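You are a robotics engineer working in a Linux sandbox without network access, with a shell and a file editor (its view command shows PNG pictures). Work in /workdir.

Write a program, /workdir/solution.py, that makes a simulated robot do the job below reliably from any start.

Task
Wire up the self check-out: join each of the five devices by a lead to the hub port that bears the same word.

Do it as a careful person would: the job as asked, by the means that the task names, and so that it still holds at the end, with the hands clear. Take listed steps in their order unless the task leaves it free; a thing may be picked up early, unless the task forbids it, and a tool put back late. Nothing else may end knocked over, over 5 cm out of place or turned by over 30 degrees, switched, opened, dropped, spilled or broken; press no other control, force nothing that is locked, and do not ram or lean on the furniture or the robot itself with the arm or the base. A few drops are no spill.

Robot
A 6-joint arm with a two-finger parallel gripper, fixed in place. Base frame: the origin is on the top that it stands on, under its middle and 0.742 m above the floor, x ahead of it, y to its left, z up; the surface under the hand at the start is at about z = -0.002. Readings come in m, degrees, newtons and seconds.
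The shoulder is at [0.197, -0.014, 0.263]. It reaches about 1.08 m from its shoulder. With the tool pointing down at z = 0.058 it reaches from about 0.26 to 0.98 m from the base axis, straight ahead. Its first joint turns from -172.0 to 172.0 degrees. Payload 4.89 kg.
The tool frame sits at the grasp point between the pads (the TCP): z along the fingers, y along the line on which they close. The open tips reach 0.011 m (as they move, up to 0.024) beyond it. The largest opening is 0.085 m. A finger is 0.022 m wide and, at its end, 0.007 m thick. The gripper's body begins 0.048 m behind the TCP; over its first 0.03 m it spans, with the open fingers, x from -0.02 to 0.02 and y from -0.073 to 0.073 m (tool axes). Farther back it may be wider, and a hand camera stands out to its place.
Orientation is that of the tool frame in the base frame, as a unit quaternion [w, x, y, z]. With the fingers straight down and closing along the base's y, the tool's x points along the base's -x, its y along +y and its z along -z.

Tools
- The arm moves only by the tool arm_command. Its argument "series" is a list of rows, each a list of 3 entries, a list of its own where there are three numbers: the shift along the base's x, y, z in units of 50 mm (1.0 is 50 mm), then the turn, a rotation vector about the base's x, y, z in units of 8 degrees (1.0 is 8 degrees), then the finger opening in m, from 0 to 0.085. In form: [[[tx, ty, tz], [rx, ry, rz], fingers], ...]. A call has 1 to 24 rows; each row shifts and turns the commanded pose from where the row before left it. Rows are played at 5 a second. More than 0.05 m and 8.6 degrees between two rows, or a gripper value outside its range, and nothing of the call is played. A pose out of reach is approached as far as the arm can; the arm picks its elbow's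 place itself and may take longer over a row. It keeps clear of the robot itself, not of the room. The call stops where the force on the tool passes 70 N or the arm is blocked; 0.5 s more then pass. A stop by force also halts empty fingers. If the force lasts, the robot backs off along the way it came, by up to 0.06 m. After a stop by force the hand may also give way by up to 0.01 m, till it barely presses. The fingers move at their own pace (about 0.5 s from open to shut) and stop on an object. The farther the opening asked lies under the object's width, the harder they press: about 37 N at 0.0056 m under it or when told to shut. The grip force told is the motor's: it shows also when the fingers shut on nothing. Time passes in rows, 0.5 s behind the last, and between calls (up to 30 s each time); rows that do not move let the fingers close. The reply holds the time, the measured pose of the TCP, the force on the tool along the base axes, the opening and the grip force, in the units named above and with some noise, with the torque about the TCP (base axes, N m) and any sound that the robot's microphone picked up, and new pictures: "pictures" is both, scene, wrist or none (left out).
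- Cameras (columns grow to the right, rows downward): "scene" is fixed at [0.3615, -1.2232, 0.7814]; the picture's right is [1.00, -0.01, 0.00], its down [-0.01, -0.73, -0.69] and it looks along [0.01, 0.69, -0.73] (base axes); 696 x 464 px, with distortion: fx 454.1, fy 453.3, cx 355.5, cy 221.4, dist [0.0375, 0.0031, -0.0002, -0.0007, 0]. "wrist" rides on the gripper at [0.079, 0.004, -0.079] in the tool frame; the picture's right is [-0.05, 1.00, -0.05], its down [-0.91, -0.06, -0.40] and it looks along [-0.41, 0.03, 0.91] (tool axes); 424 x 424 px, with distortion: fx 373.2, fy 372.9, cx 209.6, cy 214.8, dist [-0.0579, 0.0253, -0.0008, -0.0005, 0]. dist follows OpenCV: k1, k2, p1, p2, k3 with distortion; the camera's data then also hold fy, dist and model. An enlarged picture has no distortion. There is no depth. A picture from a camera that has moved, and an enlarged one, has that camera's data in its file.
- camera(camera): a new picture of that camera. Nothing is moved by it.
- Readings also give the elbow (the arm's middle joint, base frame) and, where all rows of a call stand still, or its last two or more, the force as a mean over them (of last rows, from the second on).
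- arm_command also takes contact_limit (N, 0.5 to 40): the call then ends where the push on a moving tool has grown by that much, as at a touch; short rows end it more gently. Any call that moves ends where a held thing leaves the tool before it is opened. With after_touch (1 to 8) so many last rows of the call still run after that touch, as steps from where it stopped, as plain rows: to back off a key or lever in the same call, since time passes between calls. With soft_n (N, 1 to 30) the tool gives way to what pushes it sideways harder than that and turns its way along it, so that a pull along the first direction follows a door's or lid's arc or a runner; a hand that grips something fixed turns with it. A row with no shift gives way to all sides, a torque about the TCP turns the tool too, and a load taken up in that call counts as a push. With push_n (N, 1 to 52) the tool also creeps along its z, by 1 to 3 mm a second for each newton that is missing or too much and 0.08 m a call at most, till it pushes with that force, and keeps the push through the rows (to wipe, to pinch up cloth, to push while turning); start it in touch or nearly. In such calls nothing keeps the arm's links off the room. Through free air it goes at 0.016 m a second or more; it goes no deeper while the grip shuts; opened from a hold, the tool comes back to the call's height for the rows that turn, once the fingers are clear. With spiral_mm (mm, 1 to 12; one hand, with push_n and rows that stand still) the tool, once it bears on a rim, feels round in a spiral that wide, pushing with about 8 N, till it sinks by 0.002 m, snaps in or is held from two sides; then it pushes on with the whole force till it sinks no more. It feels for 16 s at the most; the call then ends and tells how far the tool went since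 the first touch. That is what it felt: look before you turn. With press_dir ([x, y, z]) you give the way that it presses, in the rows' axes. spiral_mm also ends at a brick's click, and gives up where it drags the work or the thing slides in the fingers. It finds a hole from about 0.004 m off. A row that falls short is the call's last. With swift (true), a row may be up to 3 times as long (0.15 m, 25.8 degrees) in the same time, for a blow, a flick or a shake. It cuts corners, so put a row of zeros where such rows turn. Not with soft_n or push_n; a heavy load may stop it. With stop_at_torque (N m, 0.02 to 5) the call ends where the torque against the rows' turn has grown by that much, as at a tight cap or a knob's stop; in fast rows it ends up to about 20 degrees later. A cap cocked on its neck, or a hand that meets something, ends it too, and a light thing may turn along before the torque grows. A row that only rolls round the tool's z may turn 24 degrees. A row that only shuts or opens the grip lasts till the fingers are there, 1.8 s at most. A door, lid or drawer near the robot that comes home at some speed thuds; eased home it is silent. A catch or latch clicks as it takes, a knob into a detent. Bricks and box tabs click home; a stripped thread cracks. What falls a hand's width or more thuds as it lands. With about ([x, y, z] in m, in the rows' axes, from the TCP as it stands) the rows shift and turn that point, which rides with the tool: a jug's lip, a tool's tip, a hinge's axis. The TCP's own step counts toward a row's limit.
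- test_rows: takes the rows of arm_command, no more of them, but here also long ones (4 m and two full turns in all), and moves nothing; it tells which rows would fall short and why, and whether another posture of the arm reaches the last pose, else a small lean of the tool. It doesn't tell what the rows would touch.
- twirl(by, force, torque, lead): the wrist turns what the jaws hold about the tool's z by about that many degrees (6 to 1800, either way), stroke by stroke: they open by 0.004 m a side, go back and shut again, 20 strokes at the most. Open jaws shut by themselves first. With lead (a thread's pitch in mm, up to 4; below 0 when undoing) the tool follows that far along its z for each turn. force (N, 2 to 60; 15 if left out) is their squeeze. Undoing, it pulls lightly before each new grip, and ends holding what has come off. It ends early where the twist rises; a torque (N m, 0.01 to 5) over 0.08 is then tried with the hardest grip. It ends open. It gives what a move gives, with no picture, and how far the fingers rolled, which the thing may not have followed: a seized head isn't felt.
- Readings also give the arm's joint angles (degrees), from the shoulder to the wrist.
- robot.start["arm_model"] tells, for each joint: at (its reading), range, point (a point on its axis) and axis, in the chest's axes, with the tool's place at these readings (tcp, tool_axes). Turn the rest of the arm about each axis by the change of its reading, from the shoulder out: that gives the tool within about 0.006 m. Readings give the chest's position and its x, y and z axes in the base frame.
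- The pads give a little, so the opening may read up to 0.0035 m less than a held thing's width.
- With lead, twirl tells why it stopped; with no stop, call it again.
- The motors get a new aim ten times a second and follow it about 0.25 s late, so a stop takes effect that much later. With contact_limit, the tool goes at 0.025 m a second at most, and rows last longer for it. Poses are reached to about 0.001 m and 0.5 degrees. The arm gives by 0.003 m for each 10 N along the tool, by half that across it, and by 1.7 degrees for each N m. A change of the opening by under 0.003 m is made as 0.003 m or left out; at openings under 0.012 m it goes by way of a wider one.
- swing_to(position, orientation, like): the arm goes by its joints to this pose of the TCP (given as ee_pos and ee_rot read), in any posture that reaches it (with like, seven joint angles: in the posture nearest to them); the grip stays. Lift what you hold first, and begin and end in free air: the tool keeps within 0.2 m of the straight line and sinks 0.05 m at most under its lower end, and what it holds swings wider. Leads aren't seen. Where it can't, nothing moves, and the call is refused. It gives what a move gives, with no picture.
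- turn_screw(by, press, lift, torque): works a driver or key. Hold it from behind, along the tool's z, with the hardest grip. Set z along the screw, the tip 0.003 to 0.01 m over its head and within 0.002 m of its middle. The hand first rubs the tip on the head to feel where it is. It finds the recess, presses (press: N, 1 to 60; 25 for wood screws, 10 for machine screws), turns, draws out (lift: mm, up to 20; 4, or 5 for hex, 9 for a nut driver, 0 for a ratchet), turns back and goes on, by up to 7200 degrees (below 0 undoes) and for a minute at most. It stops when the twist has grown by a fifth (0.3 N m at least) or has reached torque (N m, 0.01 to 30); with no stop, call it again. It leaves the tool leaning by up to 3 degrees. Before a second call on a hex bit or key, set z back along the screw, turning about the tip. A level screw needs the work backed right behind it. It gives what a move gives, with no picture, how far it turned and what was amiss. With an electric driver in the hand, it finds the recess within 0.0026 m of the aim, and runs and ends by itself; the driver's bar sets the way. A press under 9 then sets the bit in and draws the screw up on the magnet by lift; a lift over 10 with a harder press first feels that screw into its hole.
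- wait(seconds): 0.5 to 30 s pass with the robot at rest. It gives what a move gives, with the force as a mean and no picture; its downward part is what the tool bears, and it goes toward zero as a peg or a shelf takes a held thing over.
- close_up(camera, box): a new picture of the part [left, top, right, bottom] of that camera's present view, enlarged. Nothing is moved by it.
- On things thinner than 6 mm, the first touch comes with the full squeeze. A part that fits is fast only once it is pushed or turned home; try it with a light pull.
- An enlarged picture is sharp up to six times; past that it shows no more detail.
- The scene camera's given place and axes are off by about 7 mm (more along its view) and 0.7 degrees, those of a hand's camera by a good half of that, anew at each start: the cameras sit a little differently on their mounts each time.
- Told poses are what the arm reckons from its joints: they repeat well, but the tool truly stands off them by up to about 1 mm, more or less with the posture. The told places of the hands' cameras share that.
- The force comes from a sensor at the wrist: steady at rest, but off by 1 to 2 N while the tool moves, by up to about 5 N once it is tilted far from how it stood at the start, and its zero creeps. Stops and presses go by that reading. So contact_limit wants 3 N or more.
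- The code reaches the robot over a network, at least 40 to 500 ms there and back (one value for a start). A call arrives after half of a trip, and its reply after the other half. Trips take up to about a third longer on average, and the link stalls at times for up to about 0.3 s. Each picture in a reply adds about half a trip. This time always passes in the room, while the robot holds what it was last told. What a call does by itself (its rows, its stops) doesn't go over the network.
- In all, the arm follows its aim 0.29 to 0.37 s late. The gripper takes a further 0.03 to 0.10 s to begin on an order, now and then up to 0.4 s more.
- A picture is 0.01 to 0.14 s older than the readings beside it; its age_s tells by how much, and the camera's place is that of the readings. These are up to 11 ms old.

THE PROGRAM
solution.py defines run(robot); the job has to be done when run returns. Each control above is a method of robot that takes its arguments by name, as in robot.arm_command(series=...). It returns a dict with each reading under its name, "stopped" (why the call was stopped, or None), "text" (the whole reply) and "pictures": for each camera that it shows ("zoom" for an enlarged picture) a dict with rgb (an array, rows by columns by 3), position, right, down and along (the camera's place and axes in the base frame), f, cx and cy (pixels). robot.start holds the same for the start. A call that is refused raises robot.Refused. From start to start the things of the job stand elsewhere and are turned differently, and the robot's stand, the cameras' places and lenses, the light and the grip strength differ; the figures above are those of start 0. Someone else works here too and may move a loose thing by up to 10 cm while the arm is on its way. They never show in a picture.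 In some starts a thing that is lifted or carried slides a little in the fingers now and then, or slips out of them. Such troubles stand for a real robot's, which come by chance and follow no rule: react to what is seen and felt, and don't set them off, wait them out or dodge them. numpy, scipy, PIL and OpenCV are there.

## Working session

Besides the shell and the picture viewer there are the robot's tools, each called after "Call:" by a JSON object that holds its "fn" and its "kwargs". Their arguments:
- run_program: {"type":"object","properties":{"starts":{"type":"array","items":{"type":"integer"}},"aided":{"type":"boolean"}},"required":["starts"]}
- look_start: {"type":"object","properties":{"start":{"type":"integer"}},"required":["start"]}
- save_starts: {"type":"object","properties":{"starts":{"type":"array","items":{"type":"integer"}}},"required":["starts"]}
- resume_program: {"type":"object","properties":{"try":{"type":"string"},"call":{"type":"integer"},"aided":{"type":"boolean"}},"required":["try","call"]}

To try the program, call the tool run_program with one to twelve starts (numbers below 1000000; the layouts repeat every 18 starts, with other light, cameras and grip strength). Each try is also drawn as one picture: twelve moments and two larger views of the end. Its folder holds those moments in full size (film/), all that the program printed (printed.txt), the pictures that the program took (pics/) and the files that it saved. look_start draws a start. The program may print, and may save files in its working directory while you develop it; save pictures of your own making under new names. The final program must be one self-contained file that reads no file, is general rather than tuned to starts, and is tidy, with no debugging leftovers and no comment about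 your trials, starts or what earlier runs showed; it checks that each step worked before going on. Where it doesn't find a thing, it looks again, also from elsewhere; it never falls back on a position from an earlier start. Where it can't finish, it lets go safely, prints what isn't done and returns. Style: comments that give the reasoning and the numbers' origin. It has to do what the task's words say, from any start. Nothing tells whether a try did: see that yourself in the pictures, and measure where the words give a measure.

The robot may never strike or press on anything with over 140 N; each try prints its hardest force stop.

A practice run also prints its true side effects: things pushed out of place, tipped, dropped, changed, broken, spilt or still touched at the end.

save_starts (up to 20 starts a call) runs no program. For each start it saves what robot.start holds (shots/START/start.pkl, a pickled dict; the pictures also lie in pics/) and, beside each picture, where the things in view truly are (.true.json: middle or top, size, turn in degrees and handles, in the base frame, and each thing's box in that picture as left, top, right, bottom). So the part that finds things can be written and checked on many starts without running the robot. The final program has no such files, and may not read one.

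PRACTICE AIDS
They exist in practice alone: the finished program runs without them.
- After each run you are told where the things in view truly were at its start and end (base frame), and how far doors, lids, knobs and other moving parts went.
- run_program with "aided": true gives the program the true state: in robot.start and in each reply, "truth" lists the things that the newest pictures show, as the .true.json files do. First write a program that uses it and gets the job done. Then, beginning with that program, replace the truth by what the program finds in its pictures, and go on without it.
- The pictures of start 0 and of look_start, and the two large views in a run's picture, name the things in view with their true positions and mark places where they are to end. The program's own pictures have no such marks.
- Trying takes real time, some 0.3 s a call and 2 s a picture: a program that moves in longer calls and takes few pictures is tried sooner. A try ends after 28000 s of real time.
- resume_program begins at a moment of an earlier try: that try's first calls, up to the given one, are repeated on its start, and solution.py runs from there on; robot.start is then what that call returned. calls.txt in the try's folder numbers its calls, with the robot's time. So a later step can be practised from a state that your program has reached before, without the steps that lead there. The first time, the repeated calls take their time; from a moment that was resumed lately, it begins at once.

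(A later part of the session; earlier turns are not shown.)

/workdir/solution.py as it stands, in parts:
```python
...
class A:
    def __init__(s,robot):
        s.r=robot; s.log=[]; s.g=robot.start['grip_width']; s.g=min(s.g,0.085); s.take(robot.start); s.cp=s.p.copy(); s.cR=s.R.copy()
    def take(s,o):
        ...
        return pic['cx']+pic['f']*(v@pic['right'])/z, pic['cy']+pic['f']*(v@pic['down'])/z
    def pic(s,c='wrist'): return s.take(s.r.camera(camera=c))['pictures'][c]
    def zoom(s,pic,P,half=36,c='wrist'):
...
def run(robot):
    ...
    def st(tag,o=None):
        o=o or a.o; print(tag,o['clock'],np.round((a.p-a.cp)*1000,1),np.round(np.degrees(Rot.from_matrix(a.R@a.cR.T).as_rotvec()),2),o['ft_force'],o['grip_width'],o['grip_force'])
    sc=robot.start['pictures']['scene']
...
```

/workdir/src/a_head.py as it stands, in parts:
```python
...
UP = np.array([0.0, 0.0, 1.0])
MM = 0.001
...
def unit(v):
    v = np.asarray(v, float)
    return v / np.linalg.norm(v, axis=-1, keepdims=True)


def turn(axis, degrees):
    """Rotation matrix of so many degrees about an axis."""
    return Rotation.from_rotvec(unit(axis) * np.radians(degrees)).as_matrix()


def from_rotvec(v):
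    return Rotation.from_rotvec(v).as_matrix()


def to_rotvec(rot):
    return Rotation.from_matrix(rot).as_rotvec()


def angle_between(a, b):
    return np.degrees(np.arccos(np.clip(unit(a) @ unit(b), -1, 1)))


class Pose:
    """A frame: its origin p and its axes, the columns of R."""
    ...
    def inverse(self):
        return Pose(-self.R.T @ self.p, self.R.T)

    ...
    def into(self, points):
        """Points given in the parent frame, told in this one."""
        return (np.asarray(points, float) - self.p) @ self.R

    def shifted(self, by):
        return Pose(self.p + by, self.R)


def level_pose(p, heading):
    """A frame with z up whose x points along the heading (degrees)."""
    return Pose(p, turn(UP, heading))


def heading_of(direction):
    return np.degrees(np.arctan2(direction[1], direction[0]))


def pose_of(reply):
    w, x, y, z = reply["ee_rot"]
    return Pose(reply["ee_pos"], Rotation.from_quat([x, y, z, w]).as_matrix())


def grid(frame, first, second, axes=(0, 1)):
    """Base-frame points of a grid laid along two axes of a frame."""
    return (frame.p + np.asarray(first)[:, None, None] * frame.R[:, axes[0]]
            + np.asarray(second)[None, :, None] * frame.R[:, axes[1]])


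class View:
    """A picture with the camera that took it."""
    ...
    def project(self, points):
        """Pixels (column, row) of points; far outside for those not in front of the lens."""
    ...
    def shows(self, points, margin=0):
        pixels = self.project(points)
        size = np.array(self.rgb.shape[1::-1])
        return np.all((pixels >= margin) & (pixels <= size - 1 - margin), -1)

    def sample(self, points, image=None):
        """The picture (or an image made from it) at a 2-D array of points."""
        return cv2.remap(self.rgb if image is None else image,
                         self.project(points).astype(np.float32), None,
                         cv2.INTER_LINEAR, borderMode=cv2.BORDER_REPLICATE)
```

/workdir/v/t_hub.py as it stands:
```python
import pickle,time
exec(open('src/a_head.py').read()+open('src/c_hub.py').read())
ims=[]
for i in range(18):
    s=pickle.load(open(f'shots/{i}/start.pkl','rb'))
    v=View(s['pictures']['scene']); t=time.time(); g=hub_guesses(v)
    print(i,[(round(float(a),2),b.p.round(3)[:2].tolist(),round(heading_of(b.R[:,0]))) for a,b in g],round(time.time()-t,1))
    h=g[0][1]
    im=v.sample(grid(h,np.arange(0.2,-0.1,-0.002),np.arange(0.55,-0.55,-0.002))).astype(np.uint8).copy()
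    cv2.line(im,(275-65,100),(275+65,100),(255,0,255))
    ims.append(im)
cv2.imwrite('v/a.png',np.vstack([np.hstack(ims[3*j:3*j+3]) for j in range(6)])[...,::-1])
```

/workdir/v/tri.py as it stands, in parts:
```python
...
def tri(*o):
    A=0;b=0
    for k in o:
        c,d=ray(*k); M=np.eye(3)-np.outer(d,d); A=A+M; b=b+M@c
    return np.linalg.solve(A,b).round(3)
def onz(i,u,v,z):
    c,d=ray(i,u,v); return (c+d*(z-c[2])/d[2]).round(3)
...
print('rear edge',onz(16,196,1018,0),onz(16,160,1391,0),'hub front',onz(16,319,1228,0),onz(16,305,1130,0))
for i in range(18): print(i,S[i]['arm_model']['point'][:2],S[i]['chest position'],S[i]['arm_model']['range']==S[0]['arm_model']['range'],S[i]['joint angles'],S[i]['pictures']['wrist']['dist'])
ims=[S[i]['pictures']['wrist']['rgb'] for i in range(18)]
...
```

View /workdir/v/a.png

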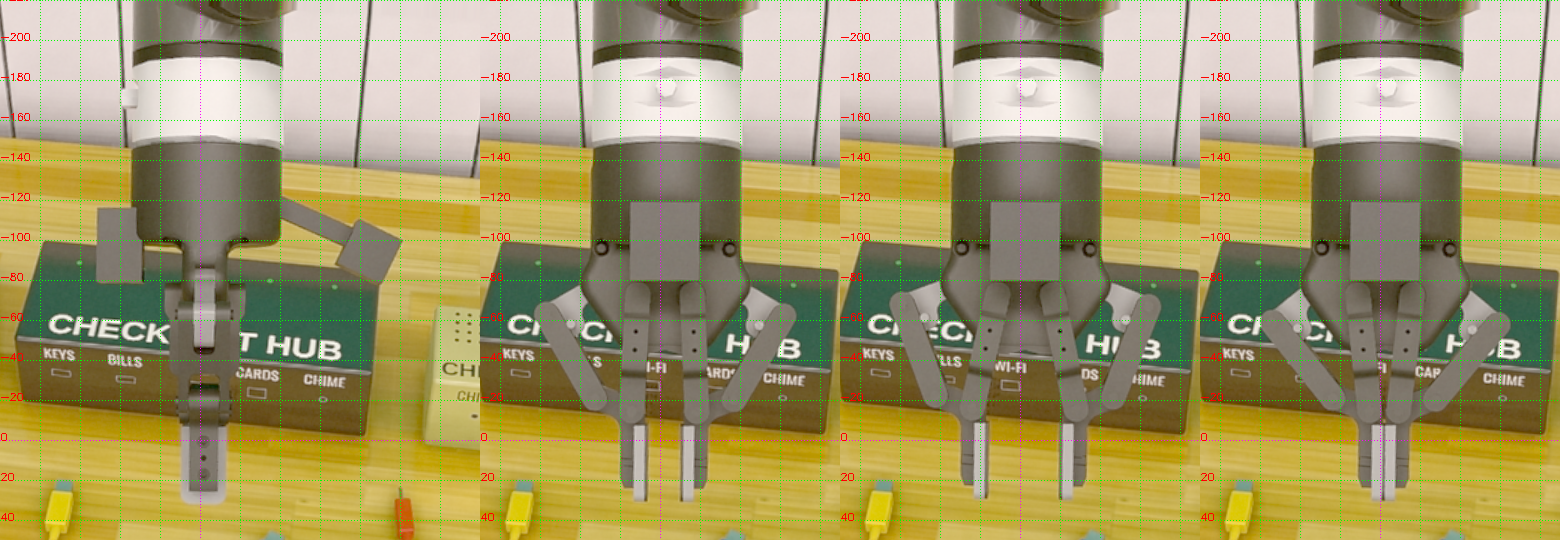

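```bash
cd /workdir; df -h . | tail -1; python3 - <<'E'
exec(open('v/tri.py').read().split("print('A'")[0])
print(onz(6,257,268,-0.001),onz(6,402,270,-0.001))
for z in (0.06,0.07,0.08): print(z,onz(6,253,238,z),onz(6,404,242,z),onz(6,262,198,z),onz(6,402,203,z),'text',onz(6,267,232,z),onz(6,390,235,z))
E
cat > src/c_hub.py <<'E'

# ---------------------------------------------------------------- finding the hub

HUB_DEPTH, HUB_LENGTH, HUB_HEIGHT = 0.11, 0.28, 0.07


def box_mean(image, heading, x_range, y_range, cell):
    """For each cell of a map, its mean over a turned rectangle placed at that cell."""
    half = int(np.hypot(np.abs(x_range).max(), np.abs(y_range).max()) / cell) + 1
    x, y = np.mgrid[-half:half + 1, -half:half + 1] * cell
    c, s = np.cos(np.radians(heading)), np.sin(np.radians(heading))
    weight = 1.0
    for along, (low, high) in ((c * x + s * y, x_range), (c * y - s * x, y_range)):
        weight = weight * np.clip(np.minimum(along - low, high - along) / cell + 0.5, 0, 1)
    return cv2.filter2D(image, -1, (weight / weight.sum()).astype(np.float32))


def hub_guesses(view, around, radius, cell, headings):
    """Likely frames of the hub's front foot (x into the hub), the best first."""
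    span = np.arange(-radius, radius, cell)
    floor = grid(Pose(around), span, span)
    reach = np.linalg.norm(floor, axis=-1)
    workspace = view.shows(floor) & (reach > 0.3) & (reach < 1.0)
    if not workspace.any():
        return []
    light = view.rgb.max(-1)
    wood = np.percentile(view.sample(floor, light)[workspace], 60)
    stroke = np.ones((int(0.02 / cell) | 1,) * 2)
    layers = [cv2.morphologyEx(view.sample(floor + z * UP, light), cv2.MORPH_OPEN, stroke)
              for z in np.linspace(0.005, HUB_HEIGHT - 0.005, 3)]
    dark = np.clip(1.8 - 2 * np.max(layers, 0) / wood, 0, 1) * view.shows(floor)
    top = view.sample(floor + HUB_HEIGHT * UP, cv2.GaussianBlur(view.rgb.min(-1), (0, 0), 1))
    ground = cv2.morphologyEx(top, cv2.MORPH_OPEN, stroke)
    letters = np.clip(3 * (top - ground) / wood, 0, 1) * (ground < 0.7 * wood)
    half = HUB_LENGTH / 2
    scores = []
    for heading in headings:
        body = box_mean(dark, heading, (0, HUB_DEPTH), (-half, half), cell)
        before = box_mean(dark, heading, (-0.05, 0), (-half, half), cell)
        name = box_mean(letters, heading, (0.008, 0.032), (-0.8 * half, 0.8 * half), cell)
        blank = box_mean(letters, heading, (0.04, HUB_DEPTH), (-half, half), cell)
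        faces_robot = floor @ turn(UP, heading)[:, 0] > 0
        scores.append(np.clip(body - before, 0, 1) * (name - blank) * workspace * faces_robot)
    best, which = np.max(scores, 0), np.argmax(scores, 0)
    guesses = []
    for _ in range(3):
        at = np.unravel_index(best.argmax(), best.shape)
        if best[at] < 0.05:
            break
        guesses.append((best[at], level_pose(floor[at], headings[which[at]])))
        best[np.linalg.norm(floor - floor[at], axis=-1) < 0.15] = 0
    return guesses

E
sed -i 's/g=hub_guesses(v)/g=hub_guesses(v,(0,0,0),1.1,0.005,np.arange(0,360,4))/' v/t_hub.py; python3 v/t_hub.py
```

```text
/dev/vda        252G  1.4G   80G   2% /
[ 0.553 -0.563 -0.001] [ 0.308 -0.506 -0.001]
0.06 [ 0.551 -0.577  0.06 ] [ 0.305 -0.516  0.06 ] [ 0.526 -0.671  0.06 ] [ 0.285 -0.607  0.06 ] text [ 0.526 -0.586  0.06 ] [ 0.324 -0.536  0.06 ]
0.07 [ 0.551 -0.568  0.07 ] [ 0.307 -0.507  0.07 ] [ 0.526 -0.661  0.07 ] [ 0.288 -0.597  0.07 ] text [ 0.526 -0.577  0.07 ] [ 0.326 -0.527  0.07 ]
0.08 [ 0.55  -0.559  0.08 ] [ 0.31  -0.498  0.08 ] [ 0.526 -0.65   0.08 ] [ 0.291 -0.587  0.08 ] text [ 0.526 -0.567  0.08 ] [ 0.329 -0.518  0.08 ]
0 [(0.59, [0.505, -0.435], 12), (0.21, [0.47, -0.285], 12), (0.11, [0.53, -0.585], 8)] 3.5
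1 [(0.46, [0.33, -0.505], -8), (0.14, [0.35, -0.355], -8), (0.13, [0.685, -0.125], -56)] 3.3
2 [(0.35, [0.555, -0.46], -96), (0.12, [0.705, -0.47], -96), (0.1, [0.405, -0.43], -100)] 3.3
3 [(0.43, [0.445, -0.55], -104), (0.16, [0.595, -0.58], -104), (0.13, [0.3, -0.505], -108)] 3.3
4 [(0.46, [0.505, -0.52], -100), (0.19, [0.655, -0.54], -96), (0.11, [0.355, -0.485], -108)] 3.3
5 [(0.45, [0.53, -0.46], -92), (0.16, [0.685, -0.46], -92), (0.12, [0.38, -0.45], -96)] 3.4
6 [(0.46, [0.435, -0.53], -104), (0.19, [0.58, -0.57], -104), (0.13, [0.29, -0.485], -108)] 3.3
7 [(0.2, [-0.6, -0.485], 132), (0.16, [0.64, -0.33], -88), (0.09, [-0.415, -0.415], 136)] 3.4
8 [(0.34, [0.45, -0.5], 4), (0.13, [0.43, -0.35], 8), (0.09, [0.455, -0.65], 0)] 3.5
9 [(0.43, [0.285, -0.465], 0), (0.14, [0.28, -0.315], 4), (0.1, [0.285, -0.62], 0)] 3.3
10 [(0.41, [0.56, -0.42], -88), (0.15, [0.71, -0.415], -88), (0.12, [-0.795, -0.485], 124)] 3.4
11 [(0.28, [0.395, -0.475], 0), (0.08, [0.35, -0.62], 0), (0.07, [0.37, -0.325], 16)] 3.4
12 [(0.48, [0.375, -0.455], 4), (0.17, [0.37, -0.305], 4), (0.15, [0.595, 0.04], -8)] 3.5
13 [(0.33, [0.52, -0.485], -100), (0.16, [-0.72, -0.415], 120), (0.15, [0.67, -0.505], -96)] 3.3
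14 [(0.41, [0.34, -0.5], 4), (0.11, [0.33, -0.35], 4), (0.1, [0.345, -0.65], 0)] 3.3
15 [(0.42, [0.395, -0.455], 8), (0.16, [0.365, -0.305], 12), (0.11, [0.405, -0.605], 0)] 3.2
16 [(0.61, [0.55, -0.405], -84), (0.24, [0.7, -0.39], -84), (0.14, [0.4, -0.425], -80)] 3.2
17 [(0.34, [0.6, -0.39], -92), (0.16, [-0.62, -0.445], 128), (0.14, [-0.605, -0.295], -72)] 3.2
```

View /workdir/v/a.png

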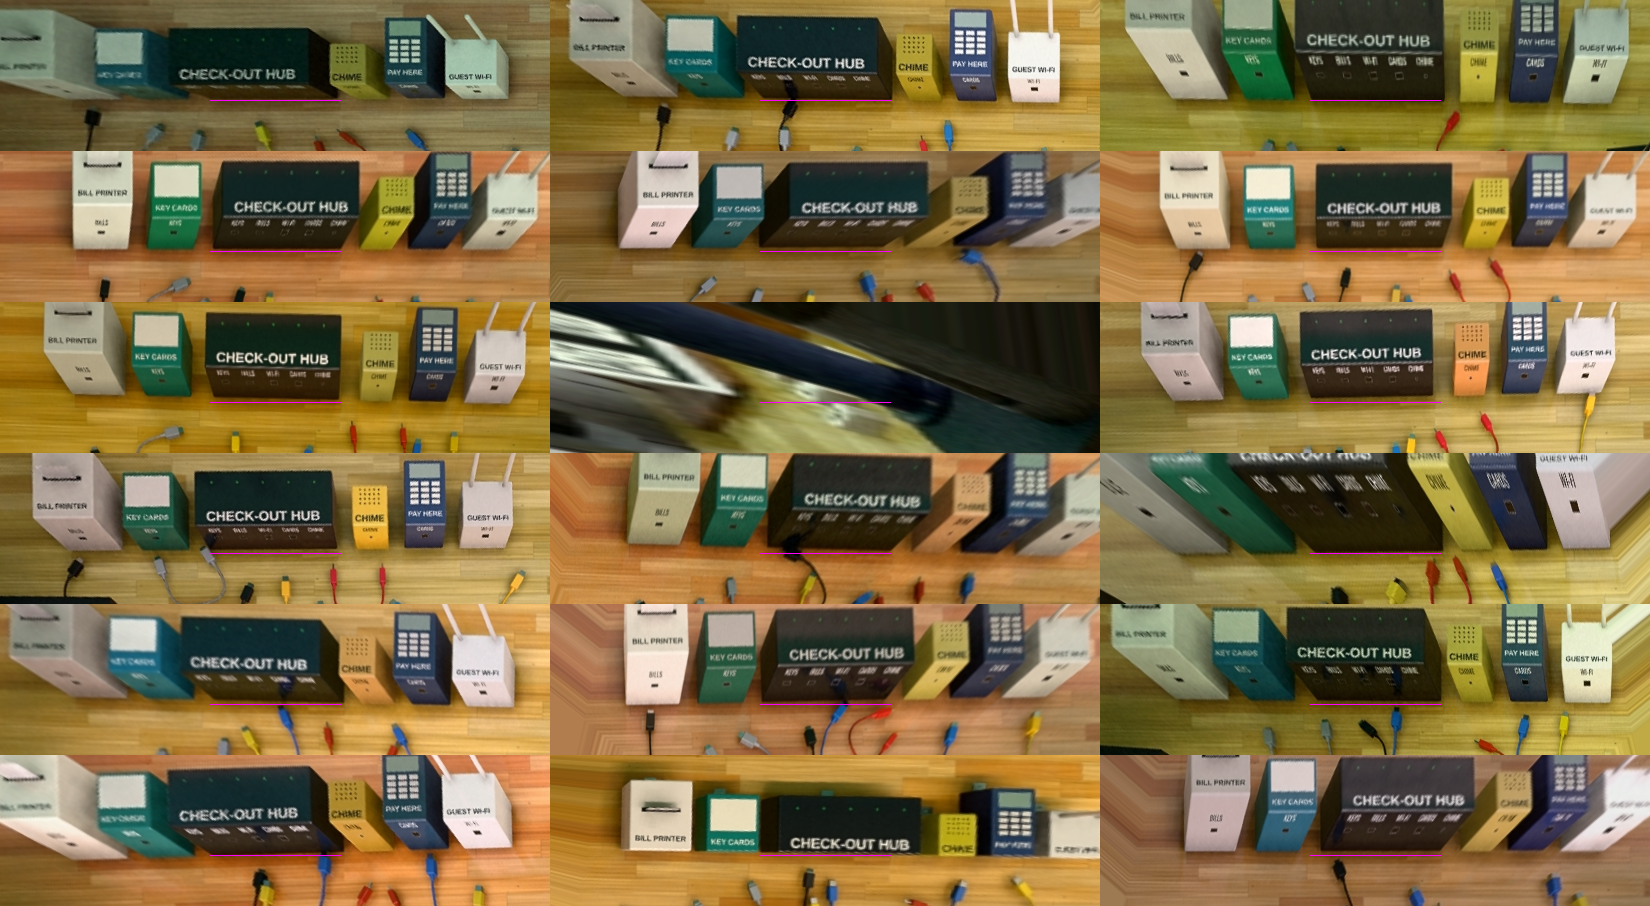

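```bash
cd /workdir; sed -i 's/= 0.11, 0.28, 0.07/= 0.10, 0.26, 0.07/' src/c_hub.py; cat > src/b_arm.py <<'E'

# ---------------------------------------------------------------- the arm

OPEN = 0.085
TIP = 0.024             # how far the nearly shut fingers reach beyond the TCP
PAD_HALF = 0.011        # half a finger's width


class Trouble(Exception):
    """A step did not work."""


def box_distance(points, low, high):
    """Distance of points from an axis-parallel box, below zero inside it."""
    beyond = np.maximum(np.asarray(low) - points, points - np.asarray(high))
    return np.linalg.norm(np.maximum(beyond, 0), axis=-1) + np.minimum(beyond.max(-1), 0)


def hand_outline(opening, with_pads):
    """Balls (x, y, z, radius in the tool frame) at the corners of the hand."""
    gap = opening / 2
    corners = [(0.014, gap + 0.028, -0.018, 0), (0.02, gap + 0.01, -0.035, 0), (0.008, 0.068, -0.065, 0.005)]
    if with_pads:
        corners.append((PAD_HALF, gap + 0.007, TIP, 0))
    balls = [(a * x, b * y, z, r) for x, y, z, r in corners for a in (-1, 1) for b in (-1, 1)]
    balls += [(-0.054, y, z, 0) for y in (-0.018, 0.018) for z in (-0.083, -0.122)]
    return np.array(balls + [(0.086, 0, -0.097, 0.025), (0, 0, -0.125, 0.04), (0, 0, -0.18, 0.042)])


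class Kinematics:
    """Closed-form joint angles of the arm (elbow up, wrist as at the start) and its clearance."""

    def __init__(self, start):
        model = start["arm_model"]
        point = np.array(model["point"]) + start["chest position"]
        across = np.array(model["axis"][1])
        self.pivot = point[0]
        self.upper_side, self.fore_side, self.wrist_side = (point[[1, 3, 5]] - point[0]) @ across
        self.upper = np.linalg.norm(np.cross(point[3] - point[1], across))
        self.fore = np.linalg.norm(point[4] - point[3])
        self.wrist = np.linalg.norm(point[6] - point[5])
        self.hand = np.linalg.norm(np.subtract(model["tcp"], model["point"][6]))
        self.ranges = np.delete(np.array(model["range"]), 2, 0)
        self.table = 0.0
        self.row = None

    def solve(self, p, rot):
        """For n tool poses: the joint angles, the degrees left to the nearest limit, the links as balls."""
        z = rot[:, :, 2]
        centre = p - self.hand * z - self.pivot
        radius = np.hypot(centre[:, 0], centre[:, 1])
        swing = np.arctan2(centre[:, 1], centre[:, 0]) - np.arcsin(np.minimum(self.wrist_side / radius, 1))
        ahead = np.stack([np.cos(swing), np.sin(swing), 0 * swing], -1)
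        across = np.cross(UP, ahead)
        sideways = np.sum(z * across, -1)
        axis = unit(np.cross(z, across))
        end = centre - self.wrist * axis
        out, high = np.sum(end * ahead, -1), end[:, 2]
        cosine = (out ** 2 + high ** 2 - self.upper ** 2 - self.fore ** 2) / (2 * self.upper * self.fore)
        bend = np.arccos(np.clip(cosine, -1, 1))
        lift = np.arctan2(out, high) - np.arctan2(self.fore * np.sin(bend), self.upper + self.fore * np.cos(bend))
        nod = lift + bend + np.arctan2(axis[:, 2], np.sum(axis * ahead, -1))
        roll = np.arctan2(np.sum(rot[:, :, 1] * axis, -1), -np.sum(rot[:, :, 0] * axis, -1))
        joints = np.degrees(np.stack([swing, lift, bend, nod, np.arccos(-sideways), roll], -1))
        spare = np.minimum(joints - self.ranges[:, 0], self.ranges[:, 1] - joints).min(-1)
        # Near its three singular postures the arm follows badly: those count as limits too.
        spare = np.min([spare, joints[:, 2] - 12, 70 - np.abs(joints[:, 4] - 90),
                        (radius - self.wrist_side - 0.03) * 500], 0)

        elbow = self.upper * (np.sin(lift)[:, None] * ahead + np.cos(lift)[:, None] * UP)
        forearm_end = end + (self.fore_side - self.wrist_side) * across
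        forearm_start = elbow + self.fore_side * across
        upper_arm = [self.upper_side * across + k * elbow for k in np.linspace(0, 1, 7)]
        forearm = [forearm_start + k * (forearm_end - forearm_start) for k in np.linspace(0, 1, 7)]
        return joints, spare, np.stack(upper_arm + forearm + [end, centre], 1) + self.pivot

    def check(self, poses, opening, with_pads=True):
        """For each pose: joint angles, spare degrees, and the least distance from anything solid."""
        p, rot = np.array([pose.p for pose in poses]), np.array([pose.R for pose in poses])
        joints, spare, links = self.solve(p, rot)
        outline = hand_outline(opening, with_pads)
        hand = p[:, None] + np.einsum("nij,kj->nki", rot, outline[:, :3])
        balls = np.concatenate([hand, links[:, -6:]], 1)
        radii = np.concatenate([outline[:, 3], [0.045] * 3 + [0.06] * 3])
        gaps = [balls[..., 2] - self.table,
                box_distance(balls, (-0.14, -0.21, -1), (0.15, 0.14, 0.1)),             # the stand's plate
                box_distance(balls, (-0.1, -0.16, 0), (-0.03, -0.11, 2)) - 0.035,       # the post on it
                box_distance(balls, self.pivot - 0.2 * UP, self.pivot) - 0.075]         # the arm's foot
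        if self.row is not None:
            local = self.row.into(balls)
            gaps += [box_distance(local, (0, -0.55, -1), (0.2, 0.55, 0.1)),             # the devices
                     box_distance(local, (0.045, -0.55, -1), (0.2, 0.55, 0.17)),        # aerials, paper
                     0.27 - local[..., 0]]                                              # the wall
        clearance = (np.min(gaps, 0) - radii).min(1)
        own = np.linalg.norm(hand[:, :, None] - links[:, None, :14], axis=-1)
        own = own - outline[:, 3, None] - np.repeat([0.06, 0.045], 7)
        return joints, spare, np.minimum(clearance, own.min((1, 2)))


def straight(start, goal, step=0.04, degrees=7.5):
    """Poses along the straight way, without the start."""
    spin = to_rotvec(goal.R @ start.R.T)
    count = int(max(np.linalg.norm(goal.p - start.p) / step, np.degrees(np.linalg.norm(spin)) / degrees)) + 1
    parts = np.arange(1, count + 1)[:, None] / count
    return [Pose(p, rot @ start.R) for p, rot in zip(start.p + parts * (goal.p - start.p), from_rotvec(parts * spin))]


def through(poses, **pace):
    """Poses along straight ways from the first pose through the others."""
    return [pose for a, b in zip(poses, poses[1:]) for pose in straight(a, b, **pace)]


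class Arm:
    """Moves the robot and takes its pictures."""

    def __init__(self, robot):
        self.robot = robot
        self.kin = Kinematics(robot.start)
        self.note(robot.start)
        self.opening = min(self.width, OPEN)
        self.correction = Pose()
        self.lens = View(robot.camera(camera="wrist")["pictures"]["wrist"])
        self.told_mount = self.pose.inverse() @ self.lens.told

    def note(self, reply):
        self.pose = pose_of(reply)
        self.force = np.array(reply["ft_force"])
        self.width = reply["grip_width"]
        self.joints = np.delete(np.array(reply["joint angles"]), 2)
        return reply

    @property
    def mount(self):
        return self.told_mount @ self.correction

    def play(self, poses, opening=None, **options):
        """Run through the poses, a row for each; ends early where the robot stops."""
        self.opening = self.opening if opening is None else opening
        rows = [[((b.p - a.p) / 0.05).tolist(), (np.degrees(to_rotvec(b.R @ a.R.T)) / 8).tolist(), float(self.opening)]
                for a, b in zip([self.pose] + poses, poses)]
        for first in range(0, len(rows), 24):
            reply = self.note(self.robot.arm_command(series=rows[first:first + 24], **options))
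            if reply["stopped"]:
                break
        return reply

    def line(self, goal, step=0.04, **options):
        return self.play(straight(self.pose, goal, step), **options)

    def shift(self, by, step=0.04, **options):
        return self.line(self.pose.shifted(by), step, **options)

    def grip(self, opening):
        return self.play([self.pose], opening)

    def settle_at(self, goal):
        """Take out the millimetre by which a long move misses."""
        for _ in range(2):
            if (np.linalg.norm(goal.p - self.pose.p) > 0.25 * MM
                    or np.degrees(np.linalg.norm(to_rotvec(goal.R @ self.pose.R.T))) > 0.25):
                self.line(goal)

    def sweep(self, start, goal):
        """A way on an arc round the base, on which the last joint turns evenly and so stays in range."""
        ends = np.array([start.p, goal.p])
        rolls = self.kin.solve(ends, np.array([start.R, goal.R]))[0][:, 5]
        x, y, z = (ends - self.kin.pivot).T
        polar = np.stack([np.hypot(x, y), np.arctan2(y, x), z], -1)
        count = len(straight(start, goal))
        while count < 200:
            parts = np.arange(count + 1)[:, None] / count
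            radius, angle, height = (polar[0] + parts * (polar[1] - polar[0])).T
            p = np.stack([radius * np.cos(angle), radius * np.sin(angle), height], -1) + self.kin.pivot
            along = unit(start.R[:, 2] + parts * (goal.R[:, 2] - start.R[:, 2]))
            side = unit(np.cross(along, [1, 0, 0]))
            rot = np.stack([np.cross(side, along), side, along], -1)
            missing = rolls[0] + parts[:, 0] * (rolls[1] - rolls[0]) - self.kin.solve(p, rot)[0][:, 5]
            rot = from_rotvec(along * np.radians(missing)[:, None]) @ rot
            longest = max(np.linalg.norm(np.diff(p, axis=0), axis=1).max() / 0.048,
                          np.linalg.norm(to_rotvec(rot[1:] @ rot[:-1].swapaxes(1, 2)), axis=1).max() / np.radians(8.3))
            if longest <= 1:
                return [Pose(*pair) for pair in zip(p[1:], rot[1:])]
            count = int(count * longest) + 1
        return None

    def way_to(self, goal, opening):
        """A clear way for the empty hand: direct, else over a higher level."""
        at_ends = self.kin.check([self.pose, goal], opening)
        for level in (None, 0.13, 0.2, 0.3):
            if level is None:
                way = self.sweep(self.pose, goal)
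            else:
                over = [end.shifted(max(self.kin.table + level - end.p[2], 0) * UP) for end in (self.pose, goal)]
                way = self.sweep(*over)
                way = way and straight(self.pose, over[0]) + way + straight(over[1], goal)
            if way:
                _, spare, clearance = self.kin.check(way, opening)
                if (spare.min() > min(at_ends[1].min(), 2) - 2
                        and clearance.min() > min(at_ends[2].min(), 0.025) - 0.004):
                    return way
        return None

    def go_to(self, goal, opening):
        way = self.way_to(goal, opening)
        if not way:
            raise Trouble("no clear way")
        self.play(way, opening)
        if np.linalg.norm(self.pose.p - goal.p) > 0.006:
            raise Trouble("the arm fell short")

    def aim_camera(self, target, stations, rolls=range(0, 360, 20), opening=OPEN):
        """Aim the hand camera at a point. Stations are (offset of the camera from the point, cost)."""
        poses, costs = [], []
        hand = self.mount.inverse()
        spins = [Pose(rot=turn(UP, roll)) @ hand for roll in rolls]
        for offset, cost in stations:
            along = -unit(offset)
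            right = unit(np.cross(self.kin.row.R[:, 0] + 0.5 * UP, along))
            camera = Pose(target + offset, np.column_stack([right, np.cross(along, right), along]))
            poses += [camera @ spin for spin in spins]
            costs += [cost] * len(spins)
        joints, spare, clearance = self.kin.check(poses, opening)
        travel = np.abs(joints - self.joints)
        costs = np.array(costs) + (travel.max(1) + travel.mean(1)) / 200
        above_leads = np.array([pose.p[2] > self.kin.table + 0.07 and pose.R[2, 2] < -0.3 for pose in poses])
        usable = np.flatnonzero((spare > 4) & (clearance > 0.022) & above_leads)
        for index in usable[np.argsort(costs[usable])][:8]:
            try:
                return self.go_to(poses[index], opening)
            except Trouble:
                continue
        raise Trouble("the camera cannot get there")

    def picture(self):
        return View(self.robot.camera(camera="wrist")["pictures"]["wrist"], self.correction)

    def close_up(self, target, width):
        """An enlarged picture of about so many metres round a point."""
        self.lens.pose = self.pose @ self.mount
        size = self.lens.rgb.shape[0]
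        half = int(np.clip(self.lens.focal[0] * width / 2 / self.lens.pose.into(target)[2], size / 12, size / 2))
        u, v = np.clip(self.lens.project(target), half, size - half).astype(int).tolist()
        reply = self.robot.close_up(camera="wrist", box=[u - half, v - half, u + half, v + half])
        return View(reply["pictures"]["zoom"], self.correction)


def stations(frame, distance, elevation, bearing=0):
    """Camera places round the wanted one; bearing 0 looks along the frame's x. Costs grow with the deviation."""
    def offset(rise, side):
        return frame.R @ turn(UP, side) @ [-np.cos(np.radians(rise)), 0, np.sin(np.radians(rise))]
    wanted = offset(elevation, bearing)
    found = []
    for rise, side, stretch in itertools.product((-30, -20, -10, 0, 10, 20), (0, -15, 15, -30, 30, -60, 60, -90, 90),
                                                 (1, 0.8, 1.25, 1.6)):
        direction = offset(elevation + rise, bearing + side)
        found.append((direction * distance * stretch, angle_between(direction, wanted) / 15 + 2 * abs(stretch - 1)))
    return found

E
cat > dev/log.py <<'E'

import pickle, time, traceback
class Logged:
    def __init__(s,robot):
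        s._r=robot; s.start=robot.start; s.Refused=robot.Refused; s.log=[]; s.n=0; s.npic=len(robot.start['pictures']); s.tag=''
        s.log.append(dict(call=0,name='start',tag='',out=s._strip(robot.start)))
    def _strip(s,o):
        o=dict(o); o['pictures']={c:{k:v for k,v in p.items() if k!='rgb'} for c,p in o.get('pictures',{}).items()}; return o
    def __getattr__(s,name):
        def f(**k):
            o=getattr(s._r,name)(**k); s.n+=1
            e=dict(call=s.n,name=name,args=k,tag=s.tag,out=s._strip(o))
            for c,p in o.get('pictures',{}).items():
                e['pic']=s.npic; s.npic+=1
            s.log.append(e); s.last=o
            return o
        return f
    def mark(s,tag,**k):
        s.tag=tag; s.log.append(dict(call=s.n,name='mark',tag=tag,data=k))
    def save(s): pickle.dump(s.log,open('log.pkl','wb'))
E
cat > dev/e3.py <<'E'
def run(robot):
    robot=Logged(robot)
    try: go(robot)
    except Exception: print(traceback.format_exc())
    robot.save()
def go(robot):
    arm=Arm(robot)
    g=hub_guesses(View(robot.start['pictures']['scene']),arm.pose.p*[1,1,0],0.6,0.005,np.arange(0,360,4))
    hub=arm.kin.row=g[0][1]
    robot.mark('top')
    arm.aim_camera(hub.out([0,0,0.03]),stations(hub,0.42,70))
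    g2=hub_guesses(arm.picture(),hub.p,0.25,0.003,heading_of(hub.R[:,0])+np.arange(-12,12.1,1.5))
    print([(round(float(a),2),b.p.round(3)[:2].tolist(),round(heading_of(b.R[:,0]),1)) for a,b in (g[0],g2[0])])
    hub=arm.kin.row=g2[0][1]
    robot.mark('cal',p=hub.p,R=hub.R)
    spot=hub.out([-0.2,0,0])
    for el,be,ro in ((85,0,0),(60,0,-50),(60,90,-100),(85,0,-100),(60,180,-40),(60,-90,30),(85,0,100),(60,0,100)):
        arm.aim_camera(spot,stations(hub,0.22,el,be),rolls=(ro,ro*0.8,ro*0.6,ro*0.4)); arm.picture()
    for y in (0.38,0.22,0.07,-0.07,-0.2,-0.3,-0.42):
        robot.mark('row',y=y)
        try:
            t=hub.out([0,y,0.03])
            arm.aim_camera(t,stations(hub,0.24,40)); v=arm.picture(); arm.close_up(t,0.16)
            print(y,(hub.into(v.pose.p)-[0,y,0.03]).round(2),end=' ')
        except Trouble as e: print(y,e)
    print()
    for y in (-0.4,-0.2,0,0.2,0.4):
        robot.mark('table',y=y)
        try:
            t=hub.out([-0.13,y,0.0])
            arm.aim_camera(t,stations(hub,0.33,85)); v=arm.picture()
            print(y,(hub.into(v.pose.p)-[-0.13,y,0]).round(2),end=' ')
        except Trouble as e: print(y,e)
    print()
E
cat src/a_head.py src/b_arm.py src/c_hub.py dev/log.py dev/e3.py > solution.py
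```

```text
(no output)
```

Call:
{"fn": "run_program", "kwargs": {"starts": [6,9], "aided": true}}

```text
start 6: the program ran to its end; ended at 79 s after 52 calls; force stops 0; side effects: none; picture: runs/004_start6/film.png
truly, at the start (base frame, m): grey lead middle [0.702, -0.463, 0.001]; grey plug middle [0.622, -0.421, 0.004], turned 99.0 degrees; grey plug middle [0.654, -0.521, 0.004], turned 91.0 degrees; black lead middle [0.683, -0.349, 0.002]; black plug middle [0.481, -0.397, 0.004], turned 145.0 degrees; black plug middle [0.812, -0.506, 0.004], turned 177.0 degrees; yellow lead middle [0.347, -0.294, 0.002]; yellow plug middle [0.535, -0.469, 0.005], turned 167.0 degrees; yellow plug middle [0.115, -0.369, 0.005], turned 166.0 degrees; blue lead middle [0.337, -0.297, 0.004]; blue plug middle [0.404, -0.411, 0.005], turned 145.0 degrees; blue plug middle [0.19, -0.373, 0.005], turned 158.0 degrees; red lead middle [0.264, -0.365, 0.001]; red plug middle [0.303, -0.437, 0.004], turned 174.0 degrees; red plug middle [0.208, -0.409, 0.004], turned 173.0 degrees
truly, at the end (base frame, m): grey lead middle [0.702, -0.463, 0.001]; grey plug middle [0.622, -0.421, 0.004], turned 99.0 degrees; grey plug middle [0.654, -0.521, 0.004], turned 91.0 degrees; black lead middle [0.683, -0.349, 0.002]; black plug middle [0.481, -0.397, 0.004], turned 145.0 degrees; black plug middle [0.812, -0.506, 0.004], turned 177.0 degrees; yellow lead middle [0.347, -0.294, 0.002]; yellow plug middle [0.535, -0.469, 0.005], turned 167.0 degrees; yellow plug middle [0.115, -0.369, 0.005], turned 166.0 degrees; blue lead middle [0.337, -0.297, 0.004]; blue plug middle [0.19, -0.373, 0.005], turned 158.0 degrees; red plug middle [0.208, -0.409, 0.004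], turned 173.0 degrees
[(0.52, [0.434, -0.531], np.float64(-104.0)), (0.47, [0.439, -0.532], np.float64(-105.5))]
0.38 [-0.18  0.    0.15] 0.22 [-0.18  0.    0.15] 0.07 [-0.18 -0.    0.15] -0.07 [-0.18  0.    0.15] -0.2 [-0.18  0.    0.15] -0.3 [-0.18  0.    0.15] -0.42 [-0.14  0.08  0.18] 
-0.4 [-0.07  0.04  0.32] -0.2 [-0.03  0.    0.33] 0 [-0.03 -0.    0.33] 0.2 [-0.03  0.    0.33] 0.4 [-0.03 -0.    0.33]

start 9: the program ran to its end; ended at 64 s after 47 calls; force stops 0; side effects: none; picture: runs/004_start9/film.png
truly, at the start (base frame, m): grey lead middle [0.218, -0.328, -0.004]; grey plug middle [0.289, -0.348, -0.001], turned -55.0 degrees; grey plug middle [0.266, -0.254, -0.001], turned -72.0 degrees; black lead middle [0.146, -0.224, -0.004]; black plug middle [0.214, -0.425, -0.001], turned -113.0 degrees; black plug middle [0.262, -0.085, -0.001], turned -124.0 degrees; yellow lead middle [0.092, -0.71, -0.004]; yellow plug middle [0.225, -0.503, 0.0], turned -89.0 degrees; yellow plug middle [0.244, -0.966, 0.0], turned -122.0 degrees; blue lead middle [0.085, -0.693, -0.004]; blue plug middle [0.176, -0.574, 0.0], turned -83.0 degrees; blue plug middle [0.186, -0.731, 0.0], turned -43.0 degrees; red lead middle [0.194, -0.649, -0.004]; red plug middle [0.252, -0.598, 0.0], turned -88.0 degrees; red plug middle [0.255, -0.696, 0.0], turned -88.0 degrees
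truly, at the end (base frame, m): grey lead middle [0.218, -0.328, -0.004]; grey plug middle [0.289, -0.348, -0.001], turned -55.0 degrees; grey plug middle [0.266, -0.254, -0.001], turned -72.0 degrees; black lead middle [0.146, -0.224, -0.004]; black plug middle [0.214, -0.425, -0.001], turned -113.0 degrees; black plug middle [0.262, -0.085, -0.001], turned -124.0 degrees; yellow lead middle [0.092, -0.71, -0.004]; yellow plug middle [0.225, -0.503, 0.0], turned -89.0 degrees; yellow plug middle [0.244, -0.966, 0.0], turned -122.0 degrees; blue lead middle [0.085, -0.693, -0.004]; blue plug middle [0.176, -0.574, 0.0], turned -83.0 degrees; blue plug middle [0.186, -0.731, 0.0], turned -43.0 degrees; red lead middle [0.194, -0.649, -0.004]; red plug middle [0.252, -0.598, 0.0], turned -88.0 degrees; red plug middle [0.255, -0.696, 0.0], turned -88.0 degrees
[(0.46, [0.286, -0.463], np.float64(0.0)), (0.52, [0.297, -0.476], np.float64(0.0))]
0.38 [-0.1  -0.06  0.21] 0.22 [-0.15 -0.04  0.18] 0.07 the camera cannot get there
-0.07 [-0.18  0.    0.15] -0.2 [-0.18 -0.    0.15] -0.3 [-0.18  0.    0.15] -0.42 [-0.18 -0.    0.15] 
-0.4 [-0.03  0.    0.33] -0.2 [-0.03 -0.    0.33] 0 [-0.03 -0.    0.33] 0.2 [-0.03 -0.    0.33] 0.4 [ 0.   -0.03  0.33]
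```

```bash
cd /workdir; cat > v/lib.py <<'E'
import pickle,glob,os,sys,time
for _f in sorted(glob.glob('/workdir/src/*.py')): exec(compile(open(_f).read(),_f,'exec'))
def load(run,rgb=True):
    d='/workdir/runs/'+run
    L=pickle.load(open(d+'/log.pkl','rb'))
    fs=sorted(glob.glob(d+'/pics/*.png'),key=lambda f:(int(os.path.basename(f).split('_')[0]),f))
    n=sum('pic' in e for e in L); off=len(fs)-n
    k=0
    for e in L:
        if 'pic' in e: e['file']=fs[off+k]; k+=1
    return L
def view(e,corr=None):
    p=dict(list(e['out']['pictures'].values())[0]); p['rgb']=cv2.imread(e['file'])[...,::-1]
    return View(p,corr or Pose())
def save(ims,n,f='v/a.png',sc=1):
    ims=[np.dstack([i]*3) if i.ndim==2 else i for i in ims]
    H=max(i.shape[0] for i in ims)+2;W=max(i.shape[1] for i in ims)+2
    m=np.zeros(((len(ims)+n-1)//n*H,n*W,3),np.uint8)
    for k,i in enumerate(ims): m[k//n*H:k//n*H+i.shape[0],k%n*W:k%n*W+i.shape[1]]=np.clip(i,0,255)
    if sc!=1: m=cv2.resize(m,None,fx=sc,fy=sc,interpolation=cv2.INTER_AREA)
    cv2.imwrite('/workdir/'+f,m[...,::-1])
np.set_printoptions(suppress=True,linewidth=200,precision=3)
E
python3 - <<'E'
exec(open('v/lib.py').read())
L=load('004_start6')
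print(len(L),[e['file'][-13:] for e in L if 'pic' in e][:3])
save([view(e).rgb for e in L if 'pic' in e and e['name']=='close_up']+[view(e).rgb for e in L if 'pic' in e and e['tag']=='row'][4:5]+[view(e).rgb for e in L if 'pic' in e and e['tag']=='cal'][:4],4)
k=Kinematics(L[0]['out'])
for e in L:
    if e['name']=='arm_command':
        P=pose_of(e['out']); q=k.solve(P.p[None],P.R[None])[0][0]
        print((q-np.delete(e['out']['joint angles'],2)).round(1),end='')
E
```

```text
67 ['001_wrist.png', '003_wrist.png', '006_wrist.png']
[ -5.7   0.2  15.   19.3 -73.3  -7. ][ 1.5  4.1 12.2 16.5 17.5  1.4][ -3.5   4.5  12.3  18.1 -41.7  -3.6][ 2.9 11.3  6.8 18.9 29.3  3. ][ -2.    1.   15.1  16.7 -27.4  -2. ][ 1.6 -4.3 19.2 15.2 22.7  1.3][ 0.3 -3.6 18.9 15.5  3.3  0.3][ 3.2 10.3  7.8 19.  33.2  3.3][-0.8 17.2  2.9 20.  -7.3 -0.8][ -2.9   9.9  -3.8   7.1 -48.6  -2.7][ -3.1  12.2  -4.    9.1 -42.   -2.7][ -3.1  15.9  -5.   11.6 -31.6  -2.6][ -2.8  19.8  -2.5  17.9 -23.6  -2.4][ -2.8  25.4  -0.7  25.1 -19.6  -2.5][ -6.7  27.    1.6  31.  -44.5  -6.5][ -7.9  16.5   9.3  30.6 -63.3  -9.1][ -9.1   6.2  16.3  27.8 -60.3 -10.4][ -1.6  -0.8  16.4  15.8 -15.6  -1.5][-0.6 -2.9 18.6 15.7 -7.  -0.6][ -0.1 -11.8  34.9  23.1  -1.3  -0. ][  0.5 -18.4  49.5  31.1   8.6   0.6][  0.6 -17.6  47.9  30.3  11.2   0.6][  1.9 -11.4  37.7  26.7  33.1   1.9]
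```

View /workdir/v/a.png

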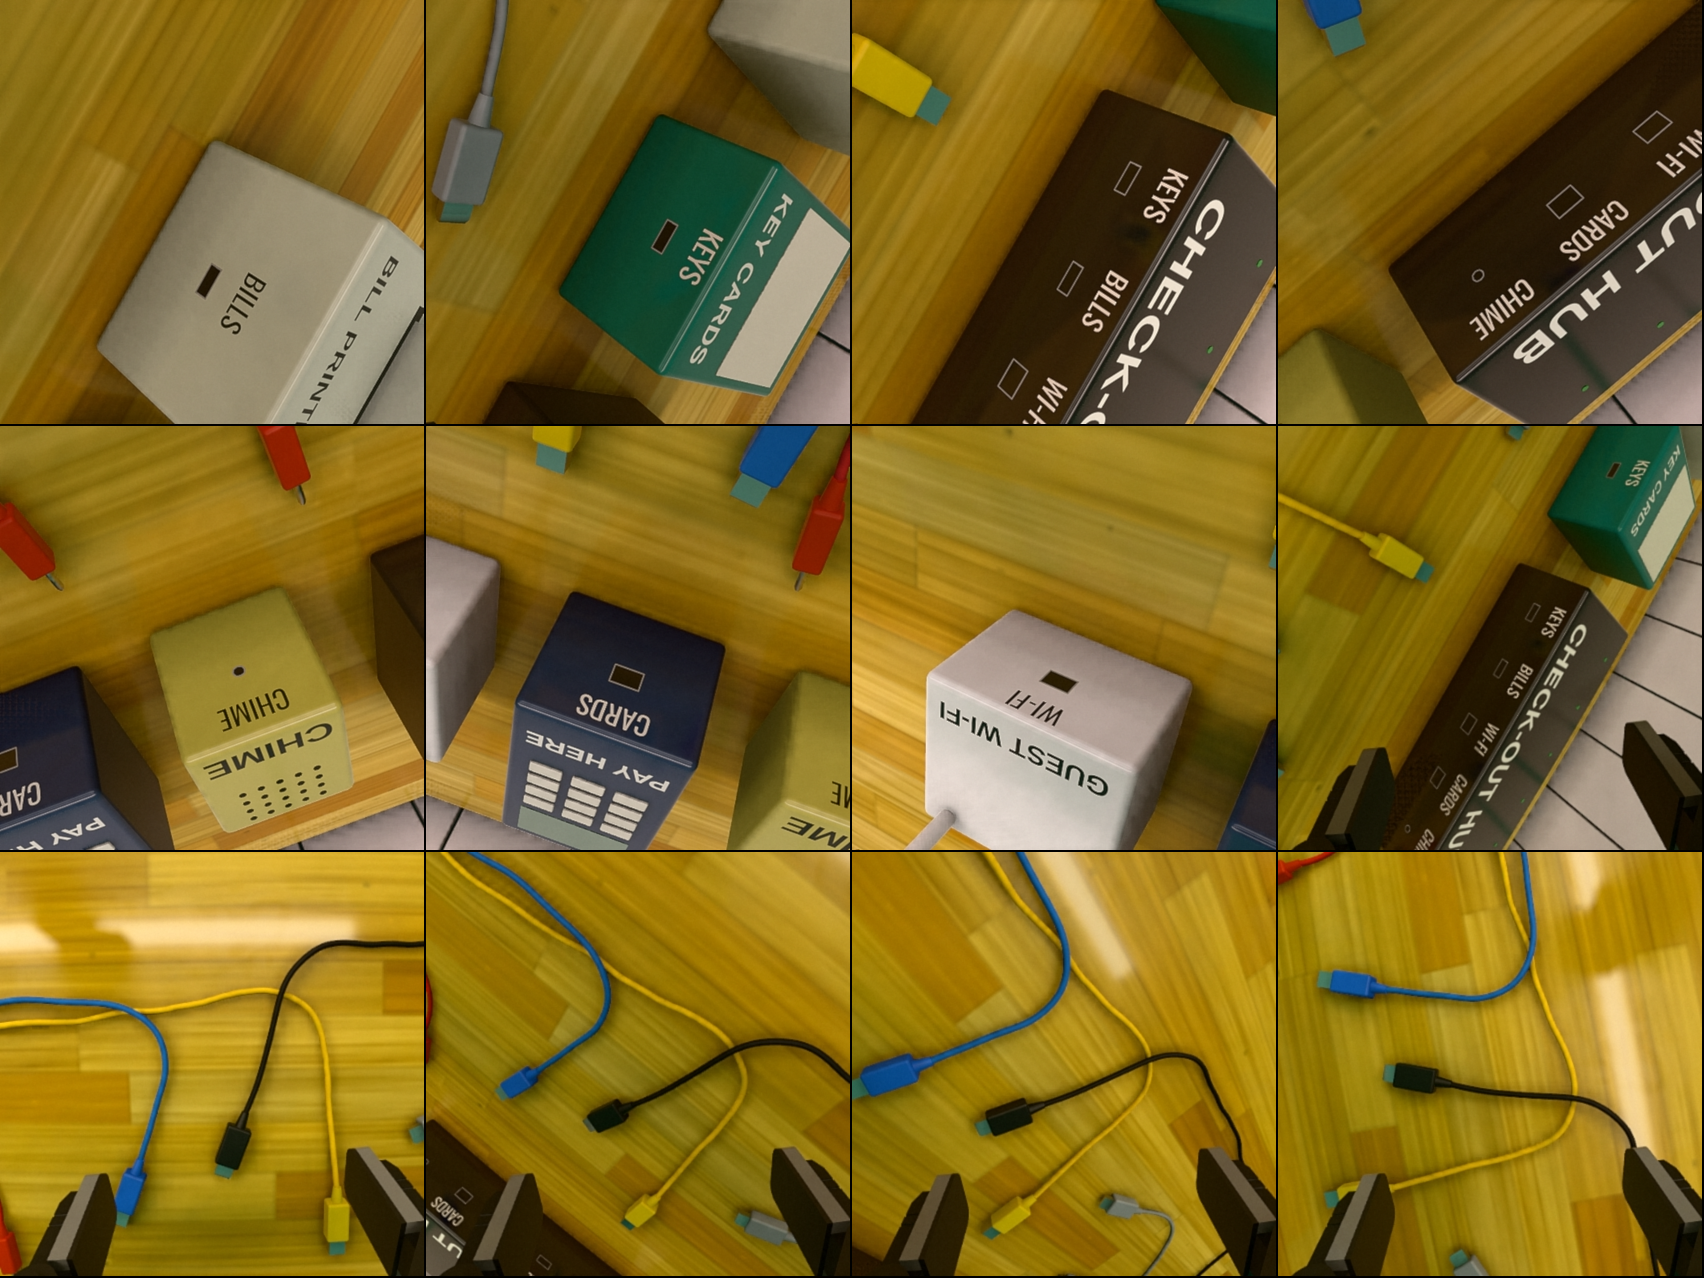

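```bash
cd /workdir; python3 - <<'E'
s=open('src/b_arm.py').read()
s=s.replace('''        self.wrist = np.linalg.norm(point[6] - point[5])
        self.hand = np.linalg.norm(np.subtract(model["tcp"], model["point"][6]))
''','''        self.wrist, self.hand = np.abs(np.array(model["axis"][5:]) @ np.subtract(model["tcp"], model["point"][5]))
''').replace('np.arccos(-sideways)','np.arccos(sideways)')
open('src/b_arm.py','w').write(s)
E
cat > v/fake.py <<'E'
class Fake:
    class Refused(Exception): pass
    def __init__(s,i):
        s.start=pickle.load(open(f'/workdir/shots/{i}/start.pkl','rb')); s.P=pose_of(s.start); s.k=Kinematics(s.start); s.t=0
    def rep(s):
        q=Rotation.from_matrix(s.P.R).as_quat(); j=s.k.solve(s.P.p[None],s.P.R[None])[0][0]
        return {'ee_pos':s.P.p,'ee_rot':q[[3,0,1,2]],'ft_force':[0,0,0],'grip_width':s.g,'joint angles':np.insert(j,2,0),'stopped':None}
    def arm_command(s,series,**k):
        for t,r,g in series:
            assert np.linalg.norm(t)<=1 and np.linalg.norm(r)*8<=8.6
            s.P=Pose(s.P.p+np.array(t)*0.05,from_rotvec(np.radians(np.array(r)*8))@s.P.R); s.g=g; s.t+=0.2
        s.t+=0.8
        return s.rep()
    def camera(s,camera): return s.start
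def hubs():
    f='/workdir/v/hubs.pkl'
    if not os.path.exists(f):
        H=[]
        for i in range(18):
            s=Fake(i).start
            h=hub_guesses(View(s['pictures']['scene']),np.array(s['ee_pos'])*[1,1,0],0.6,0.005,np.arange(0,360,2))[0][1]; H.append((h.p,h.R))
        pickle.dump(H,open(f,'wb'))
    return [Pose(*h) for h in pickle.load(open(f,'rb'))]
E
python3 - <<'E'
exec(open('v/lib.py').read()); exec(open('v/fake.py').read())
L=load('004_start6')
k=Kinematics(L[0]['out'])
D=[]
for e in L:
    if e['name']=='arm_command':
        P=pose_of(e['out']); q=k.solve(P.p[None],P.R[None])[0][0]
        D.append(q-np.delete(e['out']['joint angles'],2))
print(np.abs(D).max(0))
for i,hub in enumerate(hubs()):
    r=Fake(i); arm=Arm(r); arm.kin.row=hub; t0=time.time()
    print(i,hub.p,round(heading_of(hub.R[:,0])),'base in hub frame',hub.into(arm.kin.pivot),end=' ')
    def T(*a,**k):
        try: arm.aim_camera(*a,**k)
        except Trouble as e: print('FAIL',hub.into(a[0]),end=' ')
    T(hub.out([0,0,0.03]),stations(hub,0.42,70))
    for el,be,ro in ((85,0,0),(60,0,-50),(60,90,-100),(85,0,-100),(60,180,-40),(60,-90,30),(85,0,100),(60,0,100)):
        T(hub.out([-0.2,0,0]),stations(hub,0.22,el,be),rolls=(ro,ro*0.8,ro*0.6,ro*0.4))
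    for y in (0.38,0.22,0.07,-0.07,-0.2,-0.3,-0.42): T(hub.out([0,y,0.03]),stations(hub,0.24,40))
    for y in (-0.4,-0.2,0,0.2,0.4): T(hub.out([-0.13,y,0.0]),stations(hub,0.33,85))
    print(round(r.t),round(time.time()-t0,1))
E
```

```text
[0.079 1.361 2.9   1.612 0.099 0.116]
0 [ 0.502 -0.427  0.   ] 12 base in hub frame [-0.343  0.51   0.263] 40 1.9
1 [ 0.329 -0.507  0.   ] -8 base in hub frame [-0.337  0.464  0.263] 40 2.0
2 [ 0.551 -0.458  0.   ] -96 base in hub frame [-0.404 -0.536  0.263] 44 2.0
3 [ 0.441 -0.546  0.   ] -104 base in hub frame [-0.438 -0.501  0.263] 46 1.9
4 [ 0.514 -0.524  0.   ] -100 base in hub frame [-0.437 -0.539  0.263] 46 1.9
5 [ 0.523 -0.461  0.   ] -92 base in hub frame [-0.445 -0.479  0.263] 46 2.0
6 [ 0.434 -0.531  0.   ] -106 base in hub frame [-0.407 -0.506  0.263] 45 2.1
7 [ 0.64  -0.331  0.   ] -86 base in hub frame [-0.371 -0.555  0.263] 45 2.0
8 [ 0.451 -0.491  0.   ] 6 base in hub frame [-0.337  0.529  0.263] 40 2.0
9 [ 0.286 -0.463  0.   ] 0 base in hub frame [-0.226  0.463  0.263] FAIL [0.   0.07 0.03] FAIL [ 0.   -0.07  0.03] 37 2.2
10 [ 0.554 -0.423  0.   ] -88 base in hub frame [-0.44  -0.479  0.263] 45 2.1
11 [ 0.391 -0.478  0.   ] 0 base in hub frame [-0.332  0.478  0.263] 41 2.1
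12 [ 0.38  -0.462  0.   ] 2 base in hub frame [-0.303  0.473  0.263] 39 2.0
13 [ 0.522 -0.484  0.   ] -98 base in hub frame [-0.415 -0.525  0.263] 48 2.0
14 [ 0.339 -0.509  0.   ] 2 base in hub frame [-0.261  0.518  0.263] 40 2.0
15 [ 0.393 -0.453  0.   ] 10 base in hub frame [-0.25   0.504  0.263] 42 2.1
16 [ 0.545 -0.408  0.   ] -84 base in hub frame [-0.456 -0.44   0.263] 42 2.0
17 [ 0.594 -0.389  0.   ] -92 base in hub frame [-0.37  -0.547  0.263] 45 1.9
```

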